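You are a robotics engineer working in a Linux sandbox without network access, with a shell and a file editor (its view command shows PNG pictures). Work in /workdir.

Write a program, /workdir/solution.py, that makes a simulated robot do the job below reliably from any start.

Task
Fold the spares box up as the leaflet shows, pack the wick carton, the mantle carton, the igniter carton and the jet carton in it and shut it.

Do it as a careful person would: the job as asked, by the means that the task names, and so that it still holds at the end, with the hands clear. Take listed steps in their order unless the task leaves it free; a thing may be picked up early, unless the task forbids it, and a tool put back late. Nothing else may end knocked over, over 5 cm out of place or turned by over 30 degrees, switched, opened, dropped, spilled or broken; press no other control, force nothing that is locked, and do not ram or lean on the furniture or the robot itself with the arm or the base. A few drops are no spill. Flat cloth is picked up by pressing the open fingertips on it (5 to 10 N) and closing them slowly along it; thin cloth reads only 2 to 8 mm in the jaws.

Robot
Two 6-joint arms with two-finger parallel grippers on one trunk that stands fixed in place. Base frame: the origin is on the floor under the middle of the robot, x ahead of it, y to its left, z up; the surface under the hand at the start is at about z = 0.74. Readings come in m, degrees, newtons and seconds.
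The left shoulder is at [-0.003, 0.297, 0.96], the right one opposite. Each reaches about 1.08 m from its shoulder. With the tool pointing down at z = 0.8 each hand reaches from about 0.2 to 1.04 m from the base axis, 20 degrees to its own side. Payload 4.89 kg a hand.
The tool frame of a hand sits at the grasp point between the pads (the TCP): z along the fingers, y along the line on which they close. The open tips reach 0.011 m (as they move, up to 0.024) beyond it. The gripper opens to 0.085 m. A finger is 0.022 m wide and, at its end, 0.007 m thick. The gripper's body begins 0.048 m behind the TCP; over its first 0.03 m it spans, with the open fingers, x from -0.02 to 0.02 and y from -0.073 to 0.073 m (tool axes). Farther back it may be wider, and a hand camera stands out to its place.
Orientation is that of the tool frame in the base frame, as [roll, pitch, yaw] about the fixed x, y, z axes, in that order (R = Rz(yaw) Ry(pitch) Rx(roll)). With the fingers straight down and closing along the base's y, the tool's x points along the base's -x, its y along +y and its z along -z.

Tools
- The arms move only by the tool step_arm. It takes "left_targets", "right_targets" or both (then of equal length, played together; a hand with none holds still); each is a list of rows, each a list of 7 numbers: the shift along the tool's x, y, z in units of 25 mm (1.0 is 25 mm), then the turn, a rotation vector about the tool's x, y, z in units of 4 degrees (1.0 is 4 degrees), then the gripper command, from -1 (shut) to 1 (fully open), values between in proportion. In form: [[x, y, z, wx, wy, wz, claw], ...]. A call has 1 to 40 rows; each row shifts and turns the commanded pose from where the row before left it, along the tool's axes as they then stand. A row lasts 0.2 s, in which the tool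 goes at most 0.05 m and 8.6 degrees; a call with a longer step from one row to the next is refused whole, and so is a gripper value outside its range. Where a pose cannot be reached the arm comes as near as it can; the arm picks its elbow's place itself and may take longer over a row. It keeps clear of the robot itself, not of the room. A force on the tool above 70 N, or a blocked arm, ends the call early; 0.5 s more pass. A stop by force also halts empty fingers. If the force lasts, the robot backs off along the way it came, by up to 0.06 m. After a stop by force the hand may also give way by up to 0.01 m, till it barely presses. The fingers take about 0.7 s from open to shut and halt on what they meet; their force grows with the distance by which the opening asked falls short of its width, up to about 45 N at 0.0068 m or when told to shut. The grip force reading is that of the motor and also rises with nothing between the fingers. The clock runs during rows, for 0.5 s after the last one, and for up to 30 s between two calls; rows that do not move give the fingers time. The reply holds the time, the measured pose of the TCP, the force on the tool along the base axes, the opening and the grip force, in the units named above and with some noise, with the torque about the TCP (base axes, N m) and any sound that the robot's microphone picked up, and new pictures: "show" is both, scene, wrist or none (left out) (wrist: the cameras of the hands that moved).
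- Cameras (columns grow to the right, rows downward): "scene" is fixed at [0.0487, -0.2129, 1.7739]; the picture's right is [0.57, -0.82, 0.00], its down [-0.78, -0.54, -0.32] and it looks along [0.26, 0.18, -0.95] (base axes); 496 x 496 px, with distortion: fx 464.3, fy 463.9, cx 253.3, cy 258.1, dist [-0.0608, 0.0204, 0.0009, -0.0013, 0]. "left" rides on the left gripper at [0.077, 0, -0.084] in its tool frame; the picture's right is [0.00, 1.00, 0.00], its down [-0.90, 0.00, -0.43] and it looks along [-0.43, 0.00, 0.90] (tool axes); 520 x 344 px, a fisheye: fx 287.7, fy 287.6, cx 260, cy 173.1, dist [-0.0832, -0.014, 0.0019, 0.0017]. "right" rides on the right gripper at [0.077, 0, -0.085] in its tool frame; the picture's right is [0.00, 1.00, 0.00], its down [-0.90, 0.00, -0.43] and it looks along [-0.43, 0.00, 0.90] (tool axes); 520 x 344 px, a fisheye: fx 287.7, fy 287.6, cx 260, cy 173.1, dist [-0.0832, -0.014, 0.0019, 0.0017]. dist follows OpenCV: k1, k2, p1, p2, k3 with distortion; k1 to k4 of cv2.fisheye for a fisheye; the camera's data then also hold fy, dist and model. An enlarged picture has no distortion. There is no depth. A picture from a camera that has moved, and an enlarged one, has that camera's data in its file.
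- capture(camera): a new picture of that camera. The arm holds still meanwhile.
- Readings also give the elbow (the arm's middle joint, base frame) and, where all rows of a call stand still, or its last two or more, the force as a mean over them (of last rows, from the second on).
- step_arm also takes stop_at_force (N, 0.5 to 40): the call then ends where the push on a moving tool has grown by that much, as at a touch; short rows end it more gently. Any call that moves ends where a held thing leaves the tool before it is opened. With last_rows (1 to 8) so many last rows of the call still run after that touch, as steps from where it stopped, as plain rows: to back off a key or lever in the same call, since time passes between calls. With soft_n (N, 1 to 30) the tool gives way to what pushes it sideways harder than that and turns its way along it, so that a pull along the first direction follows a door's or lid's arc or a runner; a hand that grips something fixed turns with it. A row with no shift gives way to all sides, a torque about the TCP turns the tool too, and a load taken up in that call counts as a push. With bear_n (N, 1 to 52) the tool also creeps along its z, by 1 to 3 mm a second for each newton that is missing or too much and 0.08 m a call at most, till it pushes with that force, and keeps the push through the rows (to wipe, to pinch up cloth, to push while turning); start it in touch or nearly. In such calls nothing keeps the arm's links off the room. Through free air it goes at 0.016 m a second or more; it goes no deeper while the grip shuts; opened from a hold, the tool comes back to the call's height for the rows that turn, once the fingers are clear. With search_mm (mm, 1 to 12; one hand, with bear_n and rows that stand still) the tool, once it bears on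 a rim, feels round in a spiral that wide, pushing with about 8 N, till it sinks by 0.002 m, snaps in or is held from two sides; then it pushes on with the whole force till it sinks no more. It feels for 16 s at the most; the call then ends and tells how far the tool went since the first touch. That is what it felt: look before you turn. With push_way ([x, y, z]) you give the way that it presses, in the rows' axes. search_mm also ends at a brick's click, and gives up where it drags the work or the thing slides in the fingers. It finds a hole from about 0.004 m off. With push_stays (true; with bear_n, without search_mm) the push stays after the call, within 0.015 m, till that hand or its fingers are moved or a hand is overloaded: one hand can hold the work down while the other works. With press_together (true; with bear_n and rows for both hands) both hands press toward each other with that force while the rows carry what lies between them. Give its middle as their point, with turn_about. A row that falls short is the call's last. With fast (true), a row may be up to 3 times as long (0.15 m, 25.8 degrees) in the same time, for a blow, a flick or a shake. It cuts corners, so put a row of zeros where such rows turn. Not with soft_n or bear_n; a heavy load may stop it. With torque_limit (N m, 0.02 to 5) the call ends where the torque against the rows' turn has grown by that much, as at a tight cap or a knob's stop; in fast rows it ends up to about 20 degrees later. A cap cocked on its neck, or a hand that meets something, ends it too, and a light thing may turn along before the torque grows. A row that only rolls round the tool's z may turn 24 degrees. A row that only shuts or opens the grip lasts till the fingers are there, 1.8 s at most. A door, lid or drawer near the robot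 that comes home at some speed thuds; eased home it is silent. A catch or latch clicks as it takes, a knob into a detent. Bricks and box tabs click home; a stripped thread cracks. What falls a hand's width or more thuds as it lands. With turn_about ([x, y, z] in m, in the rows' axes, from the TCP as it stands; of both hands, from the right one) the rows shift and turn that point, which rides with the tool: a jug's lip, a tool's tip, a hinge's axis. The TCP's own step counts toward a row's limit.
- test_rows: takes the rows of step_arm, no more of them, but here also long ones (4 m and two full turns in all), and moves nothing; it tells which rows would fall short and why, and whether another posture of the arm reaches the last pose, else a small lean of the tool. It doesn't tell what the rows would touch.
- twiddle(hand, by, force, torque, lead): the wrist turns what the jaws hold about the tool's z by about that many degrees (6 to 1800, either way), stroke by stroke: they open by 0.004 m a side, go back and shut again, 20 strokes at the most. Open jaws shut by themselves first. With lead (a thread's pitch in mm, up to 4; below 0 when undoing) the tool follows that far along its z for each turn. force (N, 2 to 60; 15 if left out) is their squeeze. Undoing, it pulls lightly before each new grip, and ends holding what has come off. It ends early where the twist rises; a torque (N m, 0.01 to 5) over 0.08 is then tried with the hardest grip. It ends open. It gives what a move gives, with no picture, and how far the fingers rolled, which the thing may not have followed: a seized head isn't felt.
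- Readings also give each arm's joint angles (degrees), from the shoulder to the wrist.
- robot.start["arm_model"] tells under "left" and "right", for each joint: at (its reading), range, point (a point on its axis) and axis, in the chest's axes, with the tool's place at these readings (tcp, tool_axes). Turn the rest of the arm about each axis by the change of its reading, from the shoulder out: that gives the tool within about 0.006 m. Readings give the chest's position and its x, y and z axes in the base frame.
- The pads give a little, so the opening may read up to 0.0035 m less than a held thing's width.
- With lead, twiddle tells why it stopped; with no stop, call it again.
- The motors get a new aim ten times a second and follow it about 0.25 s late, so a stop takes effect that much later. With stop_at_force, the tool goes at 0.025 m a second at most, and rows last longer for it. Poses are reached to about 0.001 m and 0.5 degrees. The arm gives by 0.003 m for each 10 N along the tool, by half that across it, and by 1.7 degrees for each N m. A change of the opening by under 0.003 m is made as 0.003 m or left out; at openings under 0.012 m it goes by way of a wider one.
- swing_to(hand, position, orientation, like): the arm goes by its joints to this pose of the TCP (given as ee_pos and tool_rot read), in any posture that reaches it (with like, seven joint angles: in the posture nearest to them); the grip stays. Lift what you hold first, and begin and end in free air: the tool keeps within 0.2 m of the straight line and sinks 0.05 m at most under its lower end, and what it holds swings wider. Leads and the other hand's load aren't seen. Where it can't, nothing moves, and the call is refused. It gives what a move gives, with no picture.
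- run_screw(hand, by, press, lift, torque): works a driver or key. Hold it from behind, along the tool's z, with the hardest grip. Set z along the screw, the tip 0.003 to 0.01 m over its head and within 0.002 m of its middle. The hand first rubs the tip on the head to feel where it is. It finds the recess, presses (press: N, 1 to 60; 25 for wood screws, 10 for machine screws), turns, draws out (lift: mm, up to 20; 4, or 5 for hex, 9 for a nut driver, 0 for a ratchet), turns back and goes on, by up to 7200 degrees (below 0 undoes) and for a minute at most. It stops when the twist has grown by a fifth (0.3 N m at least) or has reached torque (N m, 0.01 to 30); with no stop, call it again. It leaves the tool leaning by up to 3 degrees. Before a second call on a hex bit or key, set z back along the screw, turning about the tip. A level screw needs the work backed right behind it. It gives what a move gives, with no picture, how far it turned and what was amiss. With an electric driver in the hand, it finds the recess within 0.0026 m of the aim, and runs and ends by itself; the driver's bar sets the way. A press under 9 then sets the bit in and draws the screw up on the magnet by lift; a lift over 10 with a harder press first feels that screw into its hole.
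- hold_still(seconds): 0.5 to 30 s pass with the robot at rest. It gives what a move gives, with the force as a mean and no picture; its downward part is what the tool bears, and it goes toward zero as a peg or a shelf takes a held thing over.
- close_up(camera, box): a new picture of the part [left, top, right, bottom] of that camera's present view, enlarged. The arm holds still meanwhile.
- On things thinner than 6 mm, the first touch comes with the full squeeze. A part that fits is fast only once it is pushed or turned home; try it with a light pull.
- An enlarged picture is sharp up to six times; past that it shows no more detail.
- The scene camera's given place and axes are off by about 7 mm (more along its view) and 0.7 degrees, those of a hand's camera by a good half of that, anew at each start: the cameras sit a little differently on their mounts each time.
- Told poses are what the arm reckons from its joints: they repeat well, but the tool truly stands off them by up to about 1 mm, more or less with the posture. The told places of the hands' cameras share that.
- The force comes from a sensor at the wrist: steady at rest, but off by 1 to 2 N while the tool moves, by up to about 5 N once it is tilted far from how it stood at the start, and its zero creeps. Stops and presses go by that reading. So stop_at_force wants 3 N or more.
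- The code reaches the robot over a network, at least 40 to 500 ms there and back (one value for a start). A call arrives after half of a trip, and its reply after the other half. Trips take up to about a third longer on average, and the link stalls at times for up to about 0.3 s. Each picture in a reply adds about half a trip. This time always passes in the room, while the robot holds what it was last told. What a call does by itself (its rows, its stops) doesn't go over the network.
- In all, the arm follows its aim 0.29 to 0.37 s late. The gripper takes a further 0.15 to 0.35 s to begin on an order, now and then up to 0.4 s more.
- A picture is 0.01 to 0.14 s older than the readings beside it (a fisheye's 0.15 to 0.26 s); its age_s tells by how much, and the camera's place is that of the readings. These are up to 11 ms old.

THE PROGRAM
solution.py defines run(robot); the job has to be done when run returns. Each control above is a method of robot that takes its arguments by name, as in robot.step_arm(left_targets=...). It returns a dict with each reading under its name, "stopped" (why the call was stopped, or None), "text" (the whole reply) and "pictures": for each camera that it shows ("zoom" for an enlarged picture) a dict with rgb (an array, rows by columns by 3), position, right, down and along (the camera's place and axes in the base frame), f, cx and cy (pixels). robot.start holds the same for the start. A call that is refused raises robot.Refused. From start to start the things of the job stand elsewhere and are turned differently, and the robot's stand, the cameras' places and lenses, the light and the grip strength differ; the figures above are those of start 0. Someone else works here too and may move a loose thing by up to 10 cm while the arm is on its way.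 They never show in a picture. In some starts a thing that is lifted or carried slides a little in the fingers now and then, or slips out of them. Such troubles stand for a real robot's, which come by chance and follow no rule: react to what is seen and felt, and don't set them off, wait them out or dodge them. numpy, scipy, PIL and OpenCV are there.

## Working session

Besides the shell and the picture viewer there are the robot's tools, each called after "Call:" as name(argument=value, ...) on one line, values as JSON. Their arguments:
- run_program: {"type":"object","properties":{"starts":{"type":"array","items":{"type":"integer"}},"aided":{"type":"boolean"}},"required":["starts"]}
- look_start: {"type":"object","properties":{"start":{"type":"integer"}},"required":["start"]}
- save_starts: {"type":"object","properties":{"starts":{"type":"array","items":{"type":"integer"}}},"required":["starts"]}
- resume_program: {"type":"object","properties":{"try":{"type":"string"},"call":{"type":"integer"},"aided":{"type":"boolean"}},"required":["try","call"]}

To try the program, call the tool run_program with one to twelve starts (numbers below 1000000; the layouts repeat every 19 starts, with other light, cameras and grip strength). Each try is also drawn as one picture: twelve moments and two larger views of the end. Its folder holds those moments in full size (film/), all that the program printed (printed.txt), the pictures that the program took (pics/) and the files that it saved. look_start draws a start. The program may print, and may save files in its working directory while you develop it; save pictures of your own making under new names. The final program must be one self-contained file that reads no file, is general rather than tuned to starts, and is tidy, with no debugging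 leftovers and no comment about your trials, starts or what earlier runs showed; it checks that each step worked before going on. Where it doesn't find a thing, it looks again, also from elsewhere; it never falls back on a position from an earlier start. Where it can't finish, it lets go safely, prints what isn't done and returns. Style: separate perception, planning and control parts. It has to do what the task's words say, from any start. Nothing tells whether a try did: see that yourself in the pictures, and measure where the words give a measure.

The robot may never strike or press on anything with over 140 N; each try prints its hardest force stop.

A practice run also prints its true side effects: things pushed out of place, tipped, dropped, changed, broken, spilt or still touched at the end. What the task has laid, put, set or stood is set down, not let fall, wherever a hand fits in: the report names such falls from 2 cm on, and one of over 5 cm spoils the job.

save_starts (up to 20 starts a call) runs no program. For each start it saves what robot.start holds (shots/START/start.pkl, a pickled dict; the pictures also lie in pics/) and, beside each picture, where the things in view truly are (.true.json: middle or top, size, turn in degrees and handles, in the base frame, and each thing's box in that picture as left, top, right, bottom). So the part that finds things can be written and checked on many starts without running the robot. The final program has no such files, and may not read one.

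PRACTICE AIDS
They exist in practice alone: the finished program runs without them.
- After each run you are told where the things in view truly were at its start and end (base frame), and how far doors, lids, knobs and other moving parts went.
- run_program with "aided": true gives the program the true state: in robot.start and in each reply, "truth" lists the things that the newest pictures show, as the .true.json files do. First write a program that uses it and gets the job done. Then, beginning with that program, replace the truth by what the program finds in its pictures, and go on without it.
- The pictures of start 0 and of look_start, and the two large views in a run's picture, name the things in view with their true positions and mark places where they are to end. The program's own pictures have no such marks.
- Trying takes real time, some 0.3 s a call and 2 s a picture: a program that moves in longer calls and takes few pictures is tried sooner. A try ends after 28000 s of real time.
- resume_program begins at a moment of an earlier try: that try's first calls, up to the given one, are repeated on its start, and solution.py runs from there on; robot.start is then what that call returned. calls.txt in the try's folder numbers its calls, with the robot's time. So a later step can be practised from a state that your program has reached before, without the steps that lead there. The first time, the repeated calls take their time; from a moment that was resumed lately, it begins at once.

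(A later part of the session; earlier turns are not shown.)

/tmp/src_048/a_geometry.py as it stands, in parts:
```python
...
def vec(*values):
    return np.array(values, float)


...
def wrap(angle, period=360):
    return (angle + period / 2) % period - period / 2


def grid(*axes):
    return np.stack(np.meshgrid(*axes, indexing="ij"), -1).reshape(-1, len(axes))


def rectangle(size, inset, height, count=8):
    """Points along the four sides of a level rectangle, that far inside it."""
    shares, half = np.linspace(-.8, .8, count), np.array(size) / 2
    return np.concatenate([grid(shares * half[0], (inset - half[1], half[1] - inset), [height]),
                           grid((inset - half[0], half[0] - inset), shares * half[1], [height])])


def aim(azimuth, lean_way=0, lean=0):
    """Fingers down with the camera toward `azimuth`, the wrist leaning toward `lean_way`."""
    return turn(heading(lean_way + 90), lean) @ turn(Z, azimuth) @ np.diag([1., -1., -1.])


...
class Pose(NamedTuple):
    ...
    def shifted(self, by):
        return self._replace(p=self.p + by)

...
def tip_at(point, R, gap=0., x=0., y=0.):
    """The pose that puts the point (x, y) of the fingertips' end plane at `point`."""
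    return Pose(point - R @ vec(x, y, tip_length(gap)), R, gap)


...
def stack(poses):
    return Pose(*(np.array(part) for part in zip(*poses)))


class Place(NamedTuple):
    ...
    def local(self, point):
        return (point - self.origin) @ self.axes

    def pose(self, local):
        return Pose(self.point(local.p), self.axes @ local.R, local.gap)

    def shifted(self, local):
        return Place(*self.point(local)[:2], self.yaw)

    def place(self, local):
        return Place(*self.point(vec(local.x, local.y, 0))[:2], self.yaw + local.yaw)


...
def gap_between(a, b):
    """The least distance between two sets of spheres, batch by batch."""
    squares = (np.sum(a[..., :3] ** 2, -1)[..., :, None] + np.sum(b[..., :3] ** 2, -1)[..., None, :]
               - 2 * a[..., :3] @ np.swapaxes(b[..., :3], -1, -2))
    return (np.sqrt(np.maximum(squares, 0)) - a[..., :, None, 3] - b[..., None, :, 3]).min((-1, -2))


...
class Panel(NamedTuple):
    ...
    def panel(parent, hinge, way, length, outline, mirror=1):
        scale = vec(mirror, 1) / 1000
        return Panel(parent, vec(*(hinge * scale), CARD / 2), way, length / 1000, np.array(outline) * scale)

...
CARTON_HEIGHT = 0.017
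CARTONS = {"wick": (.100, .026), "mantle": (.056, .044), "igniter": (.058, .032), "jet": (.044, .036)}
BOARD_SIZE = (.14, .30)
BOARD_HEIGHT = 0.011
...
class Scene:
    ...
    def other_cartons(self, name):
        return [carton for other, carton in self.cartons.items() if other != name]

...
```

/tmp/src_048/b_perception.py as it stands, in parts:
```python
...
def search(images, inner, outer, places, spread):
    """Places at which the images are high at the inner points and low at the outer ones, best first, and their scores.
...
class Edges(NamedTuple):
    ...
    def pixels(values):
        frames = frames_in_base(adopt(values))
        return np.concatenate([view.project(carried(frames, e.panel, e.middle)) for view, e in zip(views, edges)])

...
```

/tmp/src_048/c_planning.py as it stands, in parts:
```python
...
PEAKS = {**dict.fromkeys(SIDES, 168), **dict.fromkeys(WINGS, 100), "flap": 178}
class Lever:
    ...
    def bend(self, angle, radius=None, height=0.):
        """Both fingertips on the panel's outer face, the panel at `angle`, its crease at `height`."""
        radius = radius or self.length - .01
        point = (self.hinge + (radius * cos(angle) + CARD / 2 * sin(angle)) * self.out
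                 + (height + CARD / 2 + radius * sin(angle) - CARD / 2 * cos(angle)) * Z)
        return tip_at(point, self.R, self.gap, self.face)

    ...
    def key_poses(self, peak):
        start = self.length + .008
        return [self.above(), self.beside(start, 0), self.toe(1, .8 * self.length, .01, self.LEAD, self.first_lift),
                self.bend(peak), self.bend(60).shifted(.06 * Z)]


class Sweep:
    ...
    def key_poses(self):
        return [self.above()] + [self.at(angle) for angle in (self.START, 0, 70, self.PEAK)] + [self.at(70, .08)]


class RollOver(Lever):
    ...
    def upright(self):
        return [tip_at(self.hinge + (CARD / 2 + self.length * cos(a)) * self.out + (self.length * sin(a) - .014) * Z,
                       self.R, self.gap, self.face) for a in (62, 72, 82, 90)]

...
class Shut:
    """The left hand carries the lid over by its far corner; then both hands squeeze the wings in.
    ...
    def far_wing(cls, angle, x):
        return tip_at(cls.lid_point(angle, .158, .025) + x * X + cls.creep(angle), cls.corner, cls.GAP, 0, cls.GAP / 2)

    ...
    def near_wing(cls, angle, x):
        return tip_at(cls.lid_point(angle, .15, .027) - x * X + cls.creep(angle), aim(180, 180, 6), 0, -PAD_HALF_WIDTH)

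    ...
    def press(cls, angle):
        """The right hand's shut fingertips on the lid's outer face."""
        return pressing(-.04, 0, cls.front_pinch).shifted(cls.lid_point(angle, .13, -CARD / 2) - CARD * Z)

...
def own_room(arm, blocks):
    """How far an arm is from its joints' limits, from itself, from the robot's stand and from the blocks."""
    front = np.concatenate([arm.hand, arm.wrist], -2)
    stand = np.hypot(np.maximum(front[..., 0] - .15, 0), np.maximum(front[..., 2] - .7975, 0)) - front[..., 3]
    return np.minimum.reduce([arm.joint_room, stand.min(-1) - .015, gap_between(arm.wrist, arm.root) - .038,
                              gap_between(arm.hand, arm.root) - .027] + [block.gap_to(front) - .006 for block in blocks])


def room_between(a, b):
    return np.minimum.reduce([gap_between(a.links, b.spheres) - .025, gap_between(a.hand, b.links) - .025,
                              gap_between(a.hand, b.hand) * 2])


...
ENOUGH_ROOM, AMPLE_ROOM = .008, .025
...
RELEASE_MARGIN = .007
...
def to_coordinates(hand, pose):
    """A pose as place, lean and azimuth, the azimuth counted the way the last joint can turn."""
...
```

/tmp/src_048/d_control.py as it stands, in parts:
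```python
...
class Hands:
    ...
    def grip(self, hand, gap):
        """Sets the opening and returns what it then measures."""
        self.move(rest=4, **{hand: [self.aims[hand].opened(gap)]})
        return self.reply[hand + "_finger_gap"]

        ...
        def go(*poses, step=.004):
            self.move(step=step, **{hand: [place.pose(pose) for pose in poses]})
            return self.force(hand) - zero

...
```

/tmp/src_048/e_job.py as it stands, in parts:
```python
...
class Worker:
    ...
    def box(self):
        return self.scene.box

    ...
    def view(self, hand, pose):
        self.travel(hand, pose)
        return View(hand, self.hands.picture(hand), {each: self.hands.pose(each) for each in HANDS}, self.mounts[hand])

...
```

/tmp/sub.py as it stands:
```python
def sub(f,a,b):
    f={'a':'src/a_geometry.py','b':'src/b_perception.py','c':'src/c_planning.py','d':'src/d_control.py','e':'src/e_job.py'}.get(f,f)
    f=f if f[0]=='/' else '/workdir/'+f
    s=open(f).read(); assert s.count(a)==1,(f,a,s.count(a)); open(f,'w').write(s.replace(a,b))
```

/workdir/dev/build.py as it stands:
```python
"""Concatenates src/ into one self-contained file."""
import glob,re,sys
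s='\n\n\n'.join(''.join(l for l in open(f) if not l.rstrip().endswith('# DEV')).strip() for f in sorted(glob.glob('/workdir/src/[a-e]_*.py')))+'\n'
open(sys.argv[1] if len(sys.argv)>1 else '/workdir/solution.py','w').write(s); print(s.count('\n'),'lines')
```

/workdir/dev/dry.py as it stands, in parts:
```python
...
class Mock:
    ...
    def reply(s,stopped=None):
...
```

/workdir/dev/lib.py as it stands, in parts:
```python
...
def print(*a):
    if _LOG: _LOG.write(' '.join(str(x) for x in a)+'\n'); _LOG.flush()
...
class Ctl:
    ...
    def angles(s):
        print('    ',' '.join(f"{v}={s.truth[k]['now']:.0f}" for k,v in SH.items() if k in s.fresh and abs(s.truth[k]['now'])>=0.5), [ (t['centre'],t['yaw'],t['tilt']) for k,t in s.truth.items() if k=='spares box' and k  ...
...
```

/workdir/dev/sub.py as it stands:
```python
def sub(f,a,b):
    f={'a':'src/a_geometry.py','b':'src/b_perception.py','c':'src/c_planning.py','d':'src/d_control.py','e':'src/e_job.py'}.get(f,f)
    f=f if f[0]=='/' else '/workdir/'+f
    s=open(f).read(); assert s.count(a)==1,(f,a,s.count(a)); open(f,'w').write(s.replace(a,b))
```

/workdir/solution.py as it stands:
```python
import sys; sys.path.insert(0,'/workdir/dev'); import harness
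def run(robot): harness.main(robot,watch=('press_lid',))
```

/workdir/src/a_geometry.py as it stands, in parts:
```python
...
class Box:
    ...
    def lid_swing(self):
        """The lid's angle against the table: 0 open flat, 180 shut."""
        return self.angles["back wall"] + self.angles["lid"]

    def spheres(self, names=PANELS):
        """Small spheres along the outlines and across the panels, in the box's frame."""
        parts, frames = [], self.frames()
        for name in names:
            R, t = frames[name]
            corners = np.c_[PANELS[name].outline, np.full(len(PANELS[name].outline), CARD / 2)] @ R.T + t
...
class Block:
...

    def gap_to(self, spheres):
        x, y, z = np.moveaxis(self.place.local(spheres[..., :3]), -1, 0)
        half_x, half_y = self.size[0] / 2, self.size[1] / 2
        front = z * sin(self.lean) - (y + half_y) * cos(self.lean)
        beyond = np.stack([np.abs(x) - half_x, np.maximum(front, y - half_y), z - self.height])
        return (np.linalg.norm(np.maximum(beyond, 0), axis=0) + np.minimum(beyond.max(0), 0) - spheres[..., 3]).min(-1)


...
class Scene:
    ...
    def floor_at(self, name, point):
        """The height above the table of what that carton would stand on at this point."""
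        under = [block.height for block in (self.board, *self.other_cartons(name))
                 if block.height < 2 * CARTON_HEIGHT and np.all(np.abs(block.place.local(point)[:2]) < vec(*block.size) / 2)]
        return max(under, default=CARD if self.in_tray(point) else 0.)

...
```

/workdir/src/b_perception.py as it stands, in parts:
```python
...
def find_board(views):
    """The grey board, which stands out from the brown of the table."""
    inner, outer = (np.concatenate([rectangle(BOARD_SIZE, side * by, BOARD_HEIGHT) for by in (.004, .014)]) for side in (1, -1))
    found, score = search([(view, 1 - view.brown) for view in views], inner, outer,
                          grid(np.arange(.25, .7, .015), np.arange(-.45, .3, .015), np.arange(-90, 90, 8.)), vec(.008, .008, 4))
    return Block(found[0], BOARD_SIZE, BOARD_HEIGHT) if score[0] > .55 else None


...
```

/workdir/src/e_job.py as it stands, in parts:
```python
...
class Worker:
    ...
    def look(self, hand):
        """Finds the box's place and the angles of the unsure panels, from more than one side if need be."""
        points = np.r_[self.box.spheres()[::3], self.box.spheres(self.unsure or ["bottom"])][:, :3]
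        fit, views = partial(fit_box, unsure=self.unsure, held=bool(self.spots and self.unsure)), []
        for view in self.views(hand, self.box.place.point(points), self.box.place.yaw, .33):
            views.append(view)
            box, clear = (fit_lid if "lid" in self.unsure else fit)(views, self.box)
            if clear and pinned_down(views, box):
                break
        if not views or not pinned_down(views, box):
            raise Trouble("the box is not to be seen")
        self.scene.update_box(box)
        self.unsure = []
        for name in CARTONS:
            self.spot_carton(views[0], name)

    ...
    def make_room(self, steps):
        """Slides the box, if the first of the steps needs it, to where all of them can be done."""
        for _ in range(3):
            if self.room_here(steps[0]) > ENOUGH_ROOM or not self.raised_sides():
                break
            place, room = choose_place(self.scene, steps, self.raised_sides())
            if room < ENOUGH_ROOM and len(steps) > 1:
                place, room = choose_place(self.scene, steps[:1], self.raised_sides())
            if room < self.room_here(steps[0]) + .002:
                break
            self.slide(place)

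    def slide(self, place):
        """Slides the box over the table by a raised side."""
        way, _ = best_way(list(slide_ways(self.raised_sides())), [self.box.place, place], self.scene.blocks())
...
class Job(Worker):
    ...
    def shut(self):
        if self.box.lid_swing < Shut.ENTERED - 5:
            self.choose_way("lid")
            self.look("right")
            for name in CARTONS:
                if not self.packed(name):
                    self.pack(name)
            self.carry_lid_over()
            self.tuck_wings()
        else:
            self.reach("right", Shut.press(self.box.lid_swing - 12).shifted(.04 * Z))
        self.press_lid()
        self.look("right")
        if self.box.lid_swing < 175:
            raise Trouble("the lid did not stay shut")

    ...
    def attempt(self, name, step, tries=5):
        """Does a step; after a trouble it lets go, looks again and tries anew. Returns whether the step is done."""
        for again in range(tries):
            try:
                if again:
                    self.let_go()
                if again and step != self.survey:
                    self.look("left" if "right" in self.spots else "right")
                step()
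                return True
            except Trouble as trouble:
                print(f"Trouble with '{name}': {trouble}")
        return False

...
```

View /workdir/v/m.png

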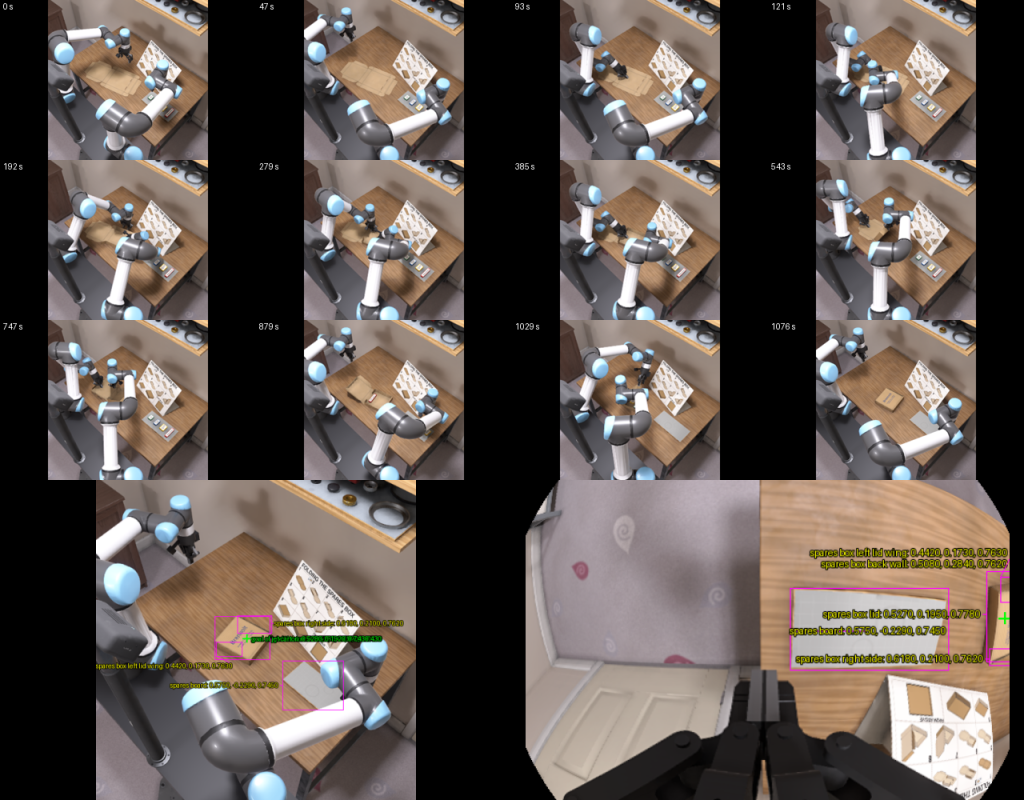

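```bash
cd /workdir; cat > dev/lint.py <<'E'
import ast,re,sys,collections,subprocess
subprocess.run(['python','/workdir/dev/build.py','/tmp/s.py']); s=open('/tmp/s.py').read(); t=ast.parse(s)
use=collections.Counter()
for n in ast.walk(t):
    if isinstance(n,ast.Name) and isinstance(n.ctx,ast.Load): use[n.id]+=1
    if isinstance(n,ast.Attribute) and isinstance(n.ctx,ast.Load): use[n.attr]+=1
for n in ast.walk(t):
    if isinstance(n,(ast.FunctionDef,ast.ClassDef)) and not use[n.name] and n.name not in('run','__init__'): print('unused def',n.name)
    if isinstance(n,ast.Name) and isinstance(n.ctx,ast.Store) and not use[n.id] and n.id!='_': print('unused name',n.id,n.lineno)
    if isinstance(n,ast.Attribute) and isinstance(n.ctx,ast.Store) and not use[n.attr]: print('unused attr',n.attr)
    if isinstance(n,ast.alias) and not use[n.asname or n.name]: print('unused import',n.name)
    if isinstance(n,ast.FunctionDef):
        loads={m.id for m in ast.walk(n) if isinstance(m,ast.Name) and isinstance(m.ctx,ast.Load)}
        for a in n.args.args:
            if a.arg not in loads and a.arg not in('self','cls'): print('unused arg',n.name,a.arg)
        for m in ast.walk(n):
            if isinstance(m,ast.Name) and isinstance(m.ctx,ast.Store) and m.id not in loads and m.id!='_': print('unused local',n.name,m.id)
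import builtins
defined={n.id for n in ast.walk(t) if isinstance(n,ast.Name) and isinstance(n.ctx,ast.Store)}|{n.name for n in ast.walk(t) if isinstance(n,(ast.FunctionDef,ast.ClassDef,ast.ExceptHandler))}|{a.asname or a.name for a in ast.walk(t) if isinstance(a,ast.alias)}|{a.arg for a in ast.walk(t) if isinstance(a,ast.arg)}|set(dir(builtins))
print('undefined',{n.id for n in ast.walk(t) if isinstance(n,ast.Name)}-defined)
import glob
for f in sorted(glob.glob('/workdir/src/*.py')):
    for i,l in enumerate(open(f),1):
        if len(l.rstrip())>120: print(f[13],i,l.rstrip())
E
python dev/lint.py
```

```text
2079 lines
undefined set()
a 249         panels[side] = panel("bottom", (91.5, 0), way, 41, [(91.5, -93.2), (132.5, -93.2), (132.5, 93.2), (91.5, 93.2)], s)
a 378                  if block.height < 2 * CARTON_HEIGHT and np.all(np.abs(block.place.local(point)[:2]) < vec(*block.size) / 2)]
b 215     """Whether enough edges show, both ways, to be sure of the box's place. A lid over the tray is known by its print."""
b 244         pixel, normal, offsets, strength = np.concatenate(pixel), np.concatenate(normal), offsets[0], np.concatenate(strength)
b 246         slopes = np.stack([np.sum((pixels(values + .01 * step) - pixel) * normal, 1) / .01 for step in np.diag(doubts)], 1)
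b 362     inner, outer = (np.concatenate([rectangle(BOARD_SIZE, side * by, BOARD_HEIGHT) for by in (.004, .014)]) for side in (1, -1))
b 364                           grid(np.arange(.25, .7, .015), np.arange(-.45, .3, .015), np.arange(-90, 90, 8.)), vec(.008, .008, 4))
b 372         x, up = np.r_[grid(np.linspace(-.9, .9, 16) * half, [inset]), grid((inset - half, half - inset), np.linspace(.03, .15, 6))].T
b 377                           grid(np.arange(.55, .95, .015), np.arange(-.35, .5, .02), np.arange(-135, -44, 5.)), vec(.008, .01, 3))
c 116         """For a wall that has sprung back: the outer fingertip pushes it upright, the other comes down on its inner part."""
c 117         stages = ((-.045, .08, .05, 35), (-.045, .018, .05, 35), (0, .03, .05, 35), (0, .03, .036, 20), (0, .03, .033, 0))
c 118         return [tip_at(vec(0, self.OUTER_FACE + y, z), aim(180, 270, lean), gap, 0, -gap / 2) for y, z, gap, lean in stages]
c 122         return [tip_at(vec(0, y, z), self.R, self.gap, self.face) for y, z in ((-.195, .08), (-.195, .008), (-.125, .018))]
c 220         return [cls.near_wing(cls.ENTERED, cls.WIDE + .008).shifted(.06 * Z), cls.press(cls.ENTERED - 12).shifted(.015 * Z)]
c 279         moments = [{"left": stack(lever.key_poses(PEAKS[name])), "right": stack([hold])} for name, lever in levers.items()]
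c 289     pairs += [(Shut.far_wing(angle, Shut.TIGHT), Shut.near_wing(angle, Shut.TIGHT)) for angle in (Shut.RIDGE, Shut.ENTERED)]
c 313                               gap_between(arm.hand, arm.root) - .027] + [block.gap_to(front) - .006 for block in blocks])
c 444         rooms = np.minimum(np.min([own_room(arm, [scene.leaflet]), room_between(arm, parked), *fingers], 0), ENOUGH_ROOM)
c 471     return vec(*pose.p, *np.degrees(lean[:2]), rough + wrap(np.degrees(np.arctan2(upright[1, 0], upright[0, 0])) - rough))
c 515             heapq.heappush(queue, (cost + costs[last, node] + costs[node, 1], cost + costs[last, node], chain + (node,)))
c 572              for more in (0, .07) for tilt in (8, 25) for azimuth in (180, 215, 145, 270, 90) for shift in (0, -.25, .25)]
d 45             count = max(max(int(np.linalg.norm(shift) / step - 1e-6), int(np.degrees(np.linalg.norm(spin)) / self.TURN_A_ROW))
e 127         searches = [(scene.cartons.get(name, scene.board).place.origin, .24), ((board + box) / 2, .36), (board, .33), (box, .33)]
e 156             close += [self.view(hand, pose) for pose in sorted(free[:4], key=lambda pose: to_coordinates(hand, pose)[5])]
e 267         self.go(hand, [lever.bend(angle) for angle in np.linspace(PEAKS[name], 58, 6)] + [lever.bend(58).shifted(.06 * Z)])
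e 467         for angle, x, step in ((Shut.RIDGE, Shut.TIGHT, .002), (Shut.ENTERED, Shut.TIGHT, .004), (Shut.ENTERED, Shut.WIDE, .004)):
e 485         return [("find the things", self.survey), ("fold the sides up", self.fold_sides), ("fold the ears in", self.fold_ears),
e 488                 *((f"pack the {name} carton", partial(self.pack, name)) for name in CARTONS), ("shut the lid", self.shut)]
e 506         for action in (self.let_go, self.lower_tray, self.let_go, partial(self.park, "right"), partial(self.park, "left")):
```

```bash
cd /workdir; cat > /tmp/ed.py <<'E'
import sys; sys.path.insert(0,'/workdir/dev')
from sub import sub
sub('a','''        panels[side] = panel("bottom", (91.5, 0), way, 41, [(91.5, -93.2), (132.5, -93.2), (132.5, 93.2), (91.5, 93.2)], s)
''','''        panels[side] = panel("bottom", (91.5, 0), way, 41, [
            (91.5, -93.2), (132.5, -93.2), (132.5, 93.2), (91.5, 93.2)], s)
''')
sub('a','''        under = [block.height for block in (self.board, *self.other_cartons(name))
                 if block.height < 2 * CARTON_HEIGHT and np.all(np.abs(block.place.local(point)[:2]) < vec(*block.size) / 2)]
''','''        under = [block.height for block in (self.board, *self.other_cartons(name))
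                 if block.covers(point) and block.height < 2 * CARTON_HEIGHT]
''')
sub('a','''    def gap_to(self, spheres):''','''    def covers(self, point):
        return np.all(np.abs(self.place.local(point)[:2]) < vec(*self.size) / 2)

    def gap_to(self, spheres):''')
sub('a','''        return self.angles["back wall"] + self.angles["lid"]
''','''        return self.angles["back wall"] + self.angles["lid"]

    @property
    def covered(self):
        """Whether the lid is over the tray."""
        return self.lid_swing > 120
''')
sub('b','''    """Whether enough edges show, both ways, to be sure of the box's place. A lid over the tray is known by its print."""
    if box.lid_swing > 120:
''','''    """Whether enough edges show, both ways, to be sure of the box's place; or else the print on its lid."""
    if box.covered:
''')
sub('b','''        pixel, normal, offsets, strength = np.concatenate(pixel), np.concatenate(normal), offsets[0], np.concatenate(strength)
        strength = np.nan_to_num(strength)
        slopes = np.stack([np.sum((pixels(values + .01 * step) - pixel) * normal, 1) / .01 for step in np.diag(doubts)], 1)
''','''        pixel, normal, offsets = np.concatenate(pixel), np.concatenate(normal), offsets[0]
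        strength = np.nan_to_num(np.concatenate(strength))
        slopes = np.stack([np.sum((pixels(values + step) - pixel) * normal, 1) for step in np.diag(doubts) / 100], 1)
        slopes *= 100
''')
sub('b','''    inner, outer = (np.concatenate([rectangle(BOARD_SIZE, side * by, BOARD_HEIGHT) for by in (.004, .014)]) for side in (1, -1))
    found, score = search([(view, 1 - view.brown) for view in views], inner, outer,
                          grid(np.arange(.25, .7, .015), np.arange(-.45, .3, .015), np.arange(-90, 90, 8.)), vec(.008, .008, 4))
''','''    inner, outer = (np.concatenate([rectangle(BOARD_SIZE, side * by, BOARD_HEIGHT) for by in (.004, .014)])
                    for side in (1, -1))
    places = grid(np.arange(.25, .7, .015), np.arange(-.45, .3, .015), np.arange(-90, 90, 8.))
    found, score = search([(view, 1 - view.brown) for view in views], inner, outer, places, vec(.008, .008, 4))
''')
sub('b','''        x, up = np.r_[grid(np.linspace(-.9, .9, 16) * half, [inset]), grid((inset - half, half - inset), np.linspace(.03, .15, 6))].T
''','''        x, up = np.r_[grid(np.linspace(-.9, .9, 16) * half, [inset]),
                      grid((inset - half, half - inset), np.linspace(.03, .15, 6))].T
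''')
sub('b','''    found, score = search([(view, 1 - view.brown) for view in views], inner, outer,
                          grid(np.arange(.55, .95, .015), np.arange(-.35, .5, .02), np.arange(-135, -44, 5.)), vec(.008, .01, 3))
''','''    places = grid(np.arange(.55, .95, .015), np.arange(-.35, .5, .02), np.arange(-135, -44, 5.))
    found, score = search([(view, 1 - view.brown) for view in views], inner, outer, places, vec(.008, .01, 3))
''')
sub('c','''        """For a wall that has sprung back: the outer fingertip pushes it upright, the other comes down on its inner part."""
        stages = ((-.045, .08, .05, 35), (-.045, .018, .05, 35), (0, .03, .05, 35), (0, .03, .036, 20), (0, .03, .033, 0))
        return [tip_at(vec(0, self.OUTER_FACE + y, z), aim(180, 270, lean), gap, 0, -gap / 2) for y, z, gap, lean in stages]
''','''        """For a wall that has sprung back: one fingertip pushes it upright, the other comes down on its inner part."""
        stages = ((-.045, .08, .05, 35), (-.045, .018, .05, 35),
                  (0, .03, .05, 35), (0, .03, .036, 20), (0, .03, .033, 0))
        return [tip_at(vec(0, self.OUTER_FACE + y, z), aim(180, 270, lean), gap, 0, -gap / 2)
                for y, z, gap, lean in stages]
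''')
sub('c','''        return [tip_at(vec(0, y, z), self.R, self.gap, self.face) for y, z in ((-.195, .08), (-.195, .008), (-.125, .018))]
''','''        stages = ((-.195, .08), (-.195, .008), (-.125, .018))
        return [tip_at(vec(0, y, z), self.R, self.gap, self.face) for y, z in stages]
''')
sub('c','''        return [cls.near_wing(cls.ENTERED, cls.WIDE + .008).shifted(.06 * Z), cls.press(cls.ENTERED - 12).shifted(.015 * Z)]
''','''        return [cls.near_wing(cls.ENTERED, cls.WIDE + .008).shifted(.06 * Z),
                cls.press(cls.ENTERED - 12).shifted(.015 * Z)]
''')
sub('c','''        moments = [{"left": stack(lever.key_poses(PEAKS[name])), "right": stack([hold])} for name, lever in levers.items()]
''','''        moments = [{"left": stack(levers[name].key_poses(PEAKS[name])), "right": stack([hold])} for name in levers]
''')
sub('c','''    pairs += [(Shut.far_wing(angle, Shut.TIGHT), Shut.near_wing(angle, Shut.TIGHT)) for angle in (Shut.RIDGE, Shut.ENTERED)]
''','''    pairs += [(Shut.far_wing(at, Shut.TIGHT), Shut.near_wing(at, Shut.TIGHT)) for at in (Shut.RIDGE, Shut.ENTERED)]
''')
sub('c','''                              gap_between(arm.hand, arm.root) - .027] + [block.gap_to(front) - .006 for block in blocks])
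''','''                              gap_between(arm.hand, arm.root) - .027,
                              *(block.gap_to(front) - .006 for block in blocks)])
''')
sub('c','''        rooms = np.minimum(np.min([own_room(arm, [scene.leaflet]), room_between(arm, parked), *fingers], 0), ENOUGH_ROOM)
''','''        rooms = np.min([own_room(arm, [scene.leaflet]), room_between(arm, parked), *fingers], 0).clip(max=ENOUGH_ROOM)
''')
sub('c','''    return vec(*pose.p, *np.degrees(lean[:2]), rough + wrap(np.degrees(np.arctan2(upright[1, 0], upright[0, 0])) - rough))
''','''    azimuth = np.degrees(np.arctan2(upright[1, 0], upright[0, 0]))
    return vec(*pose.p, *np.degrees(lean[:2]), rough + wrap(azimuth - rough))
''')
sub('c','''            heapq.heappush(queue, (cost + costs[last, node] + costs[node, 1], cost + costs[last, node], chain + (node,)))
''','''            so_far = cost + costs[last, node]
            heapq.heappush(queue, (so_far + costs[node, 1], so_far, chain + (node,)))
''')
sub('c','''             for more in (0, .07) for tilt in (8, 25) for azimuth in (180, 215, 145, 270, 90) for shift in (0, -.25, .25)]
''','''             for more, tilt, azimuth, shift in grid((0, .07), (8, 25), (180, 215, 145, 270, 90), (0, -.25, .25))]
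''')
sub('d','''            count = max(max(int(np.linalg.norm(shift) / step - 1e-6), int(np.degrees(np.linalg.norm(spin)) / self.TURN_A_ROW))
                        for shift, spin in legs.values()) + 1
''','''            longest_shift, longest_spin = np.linalg.norm(list(legs.values()), axis=-1).max(0)
            count = int(max(longest_shift / step - 1e-6, np.degrees(longest_spin) / self.TURN_A_ROW)) + 1
''')
sub('d','''        for _ in range(3):
            caught = abs(self.grip(hand, width - self.squeezes[hand]) - width) < .0025
            missing = self.CARTON_GRIP - self.reply[hand + "_grip_force"]
            if caught:
                self.squeezes[hand] += missing / 8000
            if caught and missing < 4:
                return True
            self.grip(hand, width + RELEASE_MARGIN)
            if not caught:
                break
        return False
''','''        for last in (False, False, True):
            if abs(self.grip(hand, width - self.squeezes[hand]) - width) > .0025:
                self.grip(hand, width + RELEASE_MARGIN)
                return False
            missing = self.CARTON_GRIP - self.reply[hand + "_grip_force"]
            self.squeezes[hand] += missing / 5000
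            if missing < 4 or last:
                return True
            self.grip(hand, width + RELEASE_MARGIN)
''')
sub('e','''        searches = [(scene.cartons.get(name, scene.board).place.origin, .24), ((board + box) / 2, .36), (board, .33), (box, .33)]
''','''        last_seen = scene.cartons.get(name, scene.board).place.origin
        searches = [(last_seen, .24), ((board + box) / 2, .36), (board, .33), (box, .33)]
''')
sub('e','''            close += [self.view(hand, pose) for pose in sorted(free[:4], key=lambda pose: to_coordinates(hand, pose)[5])]
''','''            in_turn = sorted(free[:4], key=lambda pose: to_coordinates(hand, pose)[5])
            close += [self.view(hand, pose) for pose in in_turn]
''')
sub('e','''        self.go(hand, [lever.bend(angle) for angle in np.linspace(PEAKS[name], 58, 6)] + [lever.bend(58).shifted(.06 * Z)])
''','''        back = [lever.bend(angle) for angle in np.linspace(PEAKS[name], 58, 6)]
        self.go(hand, back + [back[-1].shifted(.06 * Z)])
''')
sub('e','''        for angle, x, step in ((Shut.RIDGE, Shut.TIGHT, .002), (Shut.ENTERED, Shut.TIGHT, .004), (Shut.ENTERED, Shut.WIDE, .004)):
''','''        stages = (Shut.RIDGE, Shut.TIGHT, .002), (Shut.ENTERED, Shut.TIGHT, .004), (Shut.ENTERED, Shut.WIDE, .004)
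        for angle, x, step in stages:
''')
sub('e','''        return [("find the things", self.survey), ("fold the sides up", self.fold_sides), ("fold the ears in", self.fold_ears),
                ("roll the front wall over", self.fold_front), ("fold the back wall", self.fold_back_wall),
                ("fold the wings and the flap", self.fold_lid_panels), ("lower the tray", self.lower_tray),
                *((f"pack the {name} carton", partial(self.pack, name)) for name in CARTONS), ("shut the lid", self.shut)]
''','''        return [("find the things", self.survey),
                ("fold the sides up", self.fold_sides),
                ("fold the ears in", self.fold_ears),
                ("roll the front wall over", self.fold_front),
                ("fold the back wall", self.fold_back_wall),
                ("fold the wings and the flap", self.fold_lid_panels),
                ("lower the tray", self.lower_tray),
                *((f"pack the {name} carton", partial(self.pack, name)) for name in CARTONS),
                ("shut the lid", self.shut)]
''')
sub('e','''        for action in (self.let_go, self.lower_tray, self.let_go, partial(self.park, "right"), partial(self.park, "left")):
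            try:
                action()
            except Trouble as trouble:
''','''        parking = [partial(self.park, hand) for hand in ("right", "left")]
        for action in (self.let_go, self.lower_tray, self.let_go, *parking):
            try:
                action()
            except Exception as trouble:
''')
sub('e','''            except Trouble as trouble:
                print(f"Trouble with''','''            except Exception as trouble:    # whatever it was, the hands must not be left in the work
                print(f"Trouble with''')
sub('e','''(fit_lid if "lid" in self.unsure else fit)''','''(fit_lid if "lid" in self.unsure or self.box.covered else fit)''')
sub('e','''        if self.box.lid_swing < Shut.ENTERED - 5:
''','''        if not self.box.covered:
''')
E
python /tmp/ed.py; python dev/lint.py; export OMP_NUM_THREADS=1; (python dev/dry.py 3 14 > /tmp/d1.txt 2>&1 & python dev/dry.py 11 6 > /tmp/d2.txt 2>&1; wait); cat /tmp/d1.txt /tmp/d2.txt | cut -c1-200; python dev/build.py; grep -c DEBUG solution.py
```

```text
2106 lines
undefined set()
3 calib [4, 4] calls 335 clock 827 cpu 18 (0.0045, 'right', ['attempt:507', 'fold_sides:276', 'crease:264']) slides 3
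14 calib [4, 4] calls 343 clock 831 cpu 28 (0.0088, 'right', ['attempt:507', 'fold_back_wall:351', 'choose_way:207']) slides 5
11 calib [4, 4] calls 341 clock 811 cpu 27 (0.0106, 'left', ['attempt:507', 'fold_ears:282', 'prepare:217']) slides 5
6 calib [4, 4] calls 320 clock 797 cpu 26 (0.0106, 'left', ['attempt:507', 'survey:158', 'view:87']) slides 3
2106 lines
0
```

```bash
cd /workdir
cp solution.py backup/solution_049.py
```

```text
(no output)
```

Call:
run_program(starts=[22,23,27,29,31,32,33,35,37,38,39,44], aided=false)

```text
start 22: the program ran to its end; ended at 1016 s after 350 calls; force stops 0; side effects: none; picture: runs/049_start22/film.png
truly, at the start (base frame, m): spares box middle [0.477, 0.218, 0.741], turned 16.0 degrees; wick carton middle [0.46, -0.056, 0.759], turned -24.0 degrees; spares box inside top [0.477, 0.22, 0.743], turned 16.0 degrees; mantle carton middle [0.433, -0.118, 0.759], turned -24.0 degrees; igniter carton middle [0.404, -0.184, 0.759], turned -24.0 degrees; jet carton middle [0.377, -0.246, 0.759], turned -24.0 degrees; spares box right side middle [0.585, 0.248, 0.741], turned to 0.0 degrees (shut 90.0, open 0.0); spares box right front ear middle [0.616, 0.134, 0.741], turned to 0.0 degrees (shut 90.0, open 0.0); spares box right back ear middle [0.553, 0.36, 0.741], turned to 0.0 degrees (shut 90.0, open 0.0); spares box front wall middle [0.508, 0.105, 0.741], turned to -0.0 degrees (shut 90.0, open 0.0); spares box wall top middle [0.515, 0.083, 0.741], turned to 0.0 degrees (shut 90.0, open 0.0); spares box back wall middle [0.446, 0.331, 0.741], turned to -0.0 degrees (shut 90.0, open 0.0); spares box inner wall middle [0.521, 0.06, 0.741], turned to 0.0 degrees (shut 90.0, open 0.0); spares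 box leaflet middle [0.768, 0.007, 0.873], turned -75.0 degrees; spares box left side middle [0.369, 0.188, 0.741], turned to 0.0 degrees (shut 90.0, open 0.0); spares box right lid wing middle [0.514, 0.469, 0.741], turned to 0.0 degrees (shut 90.0, open 0.0)
truly, at the end (base frame, m): spares box middle [0.46, 0.198, 0.741], turned 6.0 degrees; spares box inside top [0.46, 0.2, 0.743], turned 6.0 degrees; spares box right back ear middle [0.518, 0.298, 0.762], turned to 89.8 degrees (shut 90.0, open 0.0); spares box back wall middle [0.449, 0.294, 0.762], turned to 90.5 degrees (shut 90.0, open 0.0); spares box left back ear middle [0.381, 0.283, 0.762], turned to 89.8 degrees (shut 90.0, open 0.0); spares box lid middle [0.459, 0.203, 0.778], turned to 91.8 degrees (shut 90.0, open 0.0); spares box right lid wing middle [0.547, 0.21, 0.763], turned to 87.2 degrees (shut 90.0, open 0.0); spares board middle [0.418, -0.153, 0.745], turned -24.0 degrees; spares box right side middle [0.551, 0.208, 0.762], turned to 89.2 degrees (shut 90.0, open 0.0)
truly, parts that move: spares box right side turns from 90 (shut) to 0 (open) degrees: 0 at the start, 0 to 158.5 on the way, 89.2 at the end; spares box right front ear turns from 90 (shut) to 0 (open) degrees: 0 at the start, -72 to 141.7 on the way, 89.5 at the end; spares box right back ear turns from 90 (shut) to 0 (open) degrees: 0 at the start, -72 to 137.6 on the way, 89.8 at the end; spares box front wall turns from 90 (shut) to 0 (open) degrees: -0 at the start, -0 to 91 on the way, 89.3 at the end; spares box wall top turns from 90 (shut) to 0 (open) degrees: 0 at the start, 0 to 97.5 on the way, 89.3 at the end; spares box back wall turns from 90 (shut) to 0 (open) degrees: -0 at the start, -0.6 to 90.5 on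 the way, 90.5 at the end; spares box inner wall turns from 90 (shut) to 0 (open) degrees: 0 at the start, 0 to 110.2 on the way, 89.7 at the end; spares box left side turns from 90 (shut) to 0 (open) degrees: 0 at the start, 0 to 159.7 on the way, 89.2 at the end
The box is folded, packed and shut.

start 23: the program ran to its end; ended at 1142 s after 342 calls; force stops 0; side effects: none; picture: runs/049_start23/film.png
truly, at the start (base frame, m): spares box middle [0.407, 0.153, 0.741], turned -9.0 degrees; wick carton middle [0.281, -0.14, 0.759], turned 97.0 degrees; spares box inside top [0.408, 0.154, 0.743], turned -9.0 degrees; mantle carton middle [0.347, -0.131, 0.759], turned 97.0 degrees; igniter carton middle [0.418, -0.122, 0.759], turned 97.0 degrees; jet carton middle [0.486, -0.114, 0.759], turned 97.0 degrees; spares box right back ear middle [0.535, 0.251, 0.741], turned to 0.0 degrees (shut 90.0, open 0.0); spares box right lid wing middle [0.544, 0.366, 0.741], turned to 0.0 degrees (shut 90.0, open 0.0); spares box right side middle [0.518, 0.136, 0.741], turned to 0.0 degrees (shut 90.0, open 0.0); spares box back wall middle [0.425, 0.268, 0.741], turned to -0.0 degrees (shut 90.0, open 0.0); spares box lid middle [0.442, 0.379, 0.741], turned to 0.0 degrees (shut 90.0, open 0.0); spares box leaflet middle [0.696, -0.153, 0.873], turned -98.0 degrees; spares board middle [0.385, -0.127, 0.745], turned 97.0 degrees; spares box lid flap middle [0.459, 0.485, 0.741], turned to 0.0 degrees (shut 90.0, open 0.0); spares box right front ear middle [0.5, 0.019, 0.741], turned to 0.0 degrees (shut 90.0, open 0.0); spares box left lid wing middle [0.341, 0.397, 0.741], turned to 0.0 degrees (shut 90.0, open 0.0)
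truly, at the end (base frame, m): spares box middle [0.433, 0.157, 0.741], turned 3.0 degrees; wick carton middle [0.431, 0.223, 0.751], turned -178.0 degrees; spares box inside top [0.433, 0.158, 0.743], turned 3.0 degrees; spares box right back ear middle [0.497, 0.253, 0.762], turned to 90.0 degrees (shut 90.0, open 0.0); spares box back wall middle [0.429, 0.253, 0.762], turned to 90.6 degrees (shut 90.0, open 0.0); spares box leaflet middle [0.696, -0.153, 0.873], turned -98.0 degrees; spares box left back ear middle [0.36, 0.246, 0.762], turned to 90.0 degrees (shut 90.0, open 0.0); spares board middle [0.385, -0.127, 0.745], turned 97.0 degrees; spares box lid middle [0.433, 0.161, 0.778], turned to 91.7 degrees (shut 90.0, open 0.0); spares box right lid wing middle [0.521, 0.163, 0.763], turned to 87.2 degrees (shut 90.0, open 0.0)
truly, parts that move: spares box right back ear turns from 90 (shut) to 0 (open) degrees: 0 at the start, -73.7 to 140.6 on the way, 90 at the end; spares box right lid wing turns from 90 (shut) to 0 (open) degrees: 0 at the start, 0 to 101.7 on the way, 87.2 at the end; spares box right side turns from 90 (shut) to 0 (open) degrees: 0 at the start, 0 to 159 on the way, 89.2 at the end; spares box back wall turns from 90 (shut) to 0 (open) degrees: -0 at the start, -0.4 to 90.6 on the way, 90.6 at the end; spares box lid turns from 90 (shut) to 0 (open) degrees: 0 at the start, -1.7 to 91.7 on the way, 91.7 at the end; spares box lid flap turns from 90 (shut) to 0 (open) degrees: 0 at the start, 0 to 172 on the way, 100.8 at the end; spares box right front ear turns from 90 (shut) to 0 (open) degrees: 0 at the start, -73.8 to 141.1 on the way, 89.5 at the end; spares box left lid wing turns from 90 (shut) to 0 (open) degrees: 0 at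 the start, 0 to 96.1 on the way, 87.2 at the end
The box is folded, packed and shut.

start 27: the program ran to its end; ended at 1137 s after 360 calls; force stops 0; side effects: none; picture: runs/049_start27/film.png
truly, at the start (base frame, m): spares box middle [0.495, 0.148, 0.741], turned -19.0 degrees; wick carton middle [0.511, -0.115, 0.759], turned -24.0 degrees; spares box inside top [0.496, 0.149, 0.743], turned -19.0 degrees; mantle carton middle [0.483, -0.176, 0.759], turned -24.0 degrees; igniter carton middle [0.454, -0.242, 0.759], turned -24.0 degrees; jet carton middle [0.426, -0.304, 0.759], turned -24.0 degrees; spares box right back ear middle [0.639, 0.221, 0.741], turned to 0.0 degrees (shut 90.0, open 0.0); spares box right side middle [0.601, 0.111, 0.741], turned to 0.0 degrees (shut 90.0, open 0.0); spares box back wall middle [0.533, 0.258, 0.741], turned to -0.0 degrees (shut 90.0, open 0.0); spares box leaflet middle [0.771, 0.012, 0.873], turned -90.0 degrees; spares box right lid wing middle [0.668, 0.333, 0.741], turned to 0.0 degrees (shut 90.0, open 0.0); spares box lid middle [0.57, 0.364, 0.741], turned to 0.0 degrees (shut 90.0, open 0.0); spares box right front ear middle [0.562, -0.001, 0.741], turned to 0.0 degrees (shut 90.0, open 0.0); spares box left back ear middle [0.428, 0.294, 0.741], turned to 0.0 degrees (shut 90.0, open 0.0); spares box front wall middle [0.457, 0.037, 0.741], turned to -0.0 degrees (shut 90.0, open 0.0); spares box left side middle [0.389, 0.184, 0.741], turned to 0.0 degrees (shut 90.0, open 0.0)
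truly, at the end (base frame, m): spares box middle [0.446, 0.144, 0.741], turned 2.0 degrees; spares box inside top [0.446, 0.146, 0.743], turned 2.0 degrees; jet carton middle [0.404, 0.095, 0.751], turned 3.0 degrees; spares board middle [0.468, -0.211, 0.745], turned -24.0 degrees; spares box right back ear middle [0.511, 0.24, 0.762], turned to 89.8 degrees (shut 90.0, open 0.0); spares box back wall middle [0.443, 0.24, 0.762], turned to 90.5 degrees (shut 90.0, open 0.0); spares box left back ear middle [0.374, 0.235, 0.762], turned to 89.8 degrees (shut 90.0, open 0.0)
truly, parts that move: spares box right back ear turns from 90 (shut) to 0 (open) degrees: 0 at the start, -72.1 to 140.3 on the way, 89.8 at the end; spares box right side turns from 90 (shut) to 0 (open) degrees: 0 at the start, 0 to 158.5 on the way, 89.2 at the end; spares box back wall turns from 90 (shut) to 0 (open) degrees: -0 at the start, -0.3 to 90.5 on the way, 90.5 at the end; spares box right lid wing turns from 90 (shut) to 0 (open) degrees: 0 at the start, 0 to 99.7 on the way, 87.2 at the end; spares box lid turns from 90 (shut) to 0 (open) degrees: 0 at the start, -1.7 to 91.8 on the way, 91.8 at the end; spares box right front ear turns from 90 (shut) to 0 (open) degrees: 0 at the start, -72.1 to 142.4 on the way, 89.5 at the end; spares box left back ear turns from 90 (shut) to 0 (open) degrees: 0 at the start, -72.7 to 140.4 on the way, 89.8 at the end; spares box front wall turns from 90 (shut) to 0 (open) degrees: -0 at the start, -0 to 90.9 on the way, 89.3 at the end
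The box is folded, packed and shut.

start 29: the program ran to its end; ended at 1063 s after 368 calls; force stops 0; side effects: none; picture: runs/049_start29/film.png
truly, at the start (base frame, m): spares box middle [0.391, 0.265, 0.741], turned -5.0 degrees; wick carton middle [0.473, -0.074, 0.759], turned 1.0 degrees; spares box inside top [0.391, 0.267, 0.743], turned -5.0 degrees; mantle carton middle [0.474, -0.141, 0.759], turned 1.0 degrees; igniter carton middle [0.474, -0.213, 0.759], turned 1.0 degrees; jet carton middle [0.475, -0.281, 0.759], turned 1.0 degrees; spares box right side middle [0.502, 0.254, 0.741], turned to 0.0 degrees (shut 90.0, open 0.0); spares box right back ear middle [0.513, 0.37, 0.741], turned to 0.0 degrees (shut 90.0, open 0.0); spares box right front ear middle [0.491, 0.136, 0.741], turned to 0.0 degrees (shut 90.0, open 0.0); spares box right lid wing middle [0.515, 0.486, 0.741], turned to 0.0 degrees (shut 90.0, open 0.0); spares box back wall middle [0.402, 0.381, 0.741], turned to -0.0 degrees (shut 90.0, open 0.0); spares board middle [0.474, -0.179, 0.745], turned 1.0 degrees; spares box front wall middle [0.38, 0.148, 0.741], turned to -0.0 degrees (shut 90.0, open 0.0); spares box leaflet middle [0.698, -0.058, 0.873], turned -87.0 degrees; spares box wall top middle [0.378, 0.125, 0.741], turned to 0.0 degrees (shut 90.0, open 0.0); spares box lid middle [0.412, 0.493, 0.741], turned to 0.0 degrees (shut 90.0, open 0.0)
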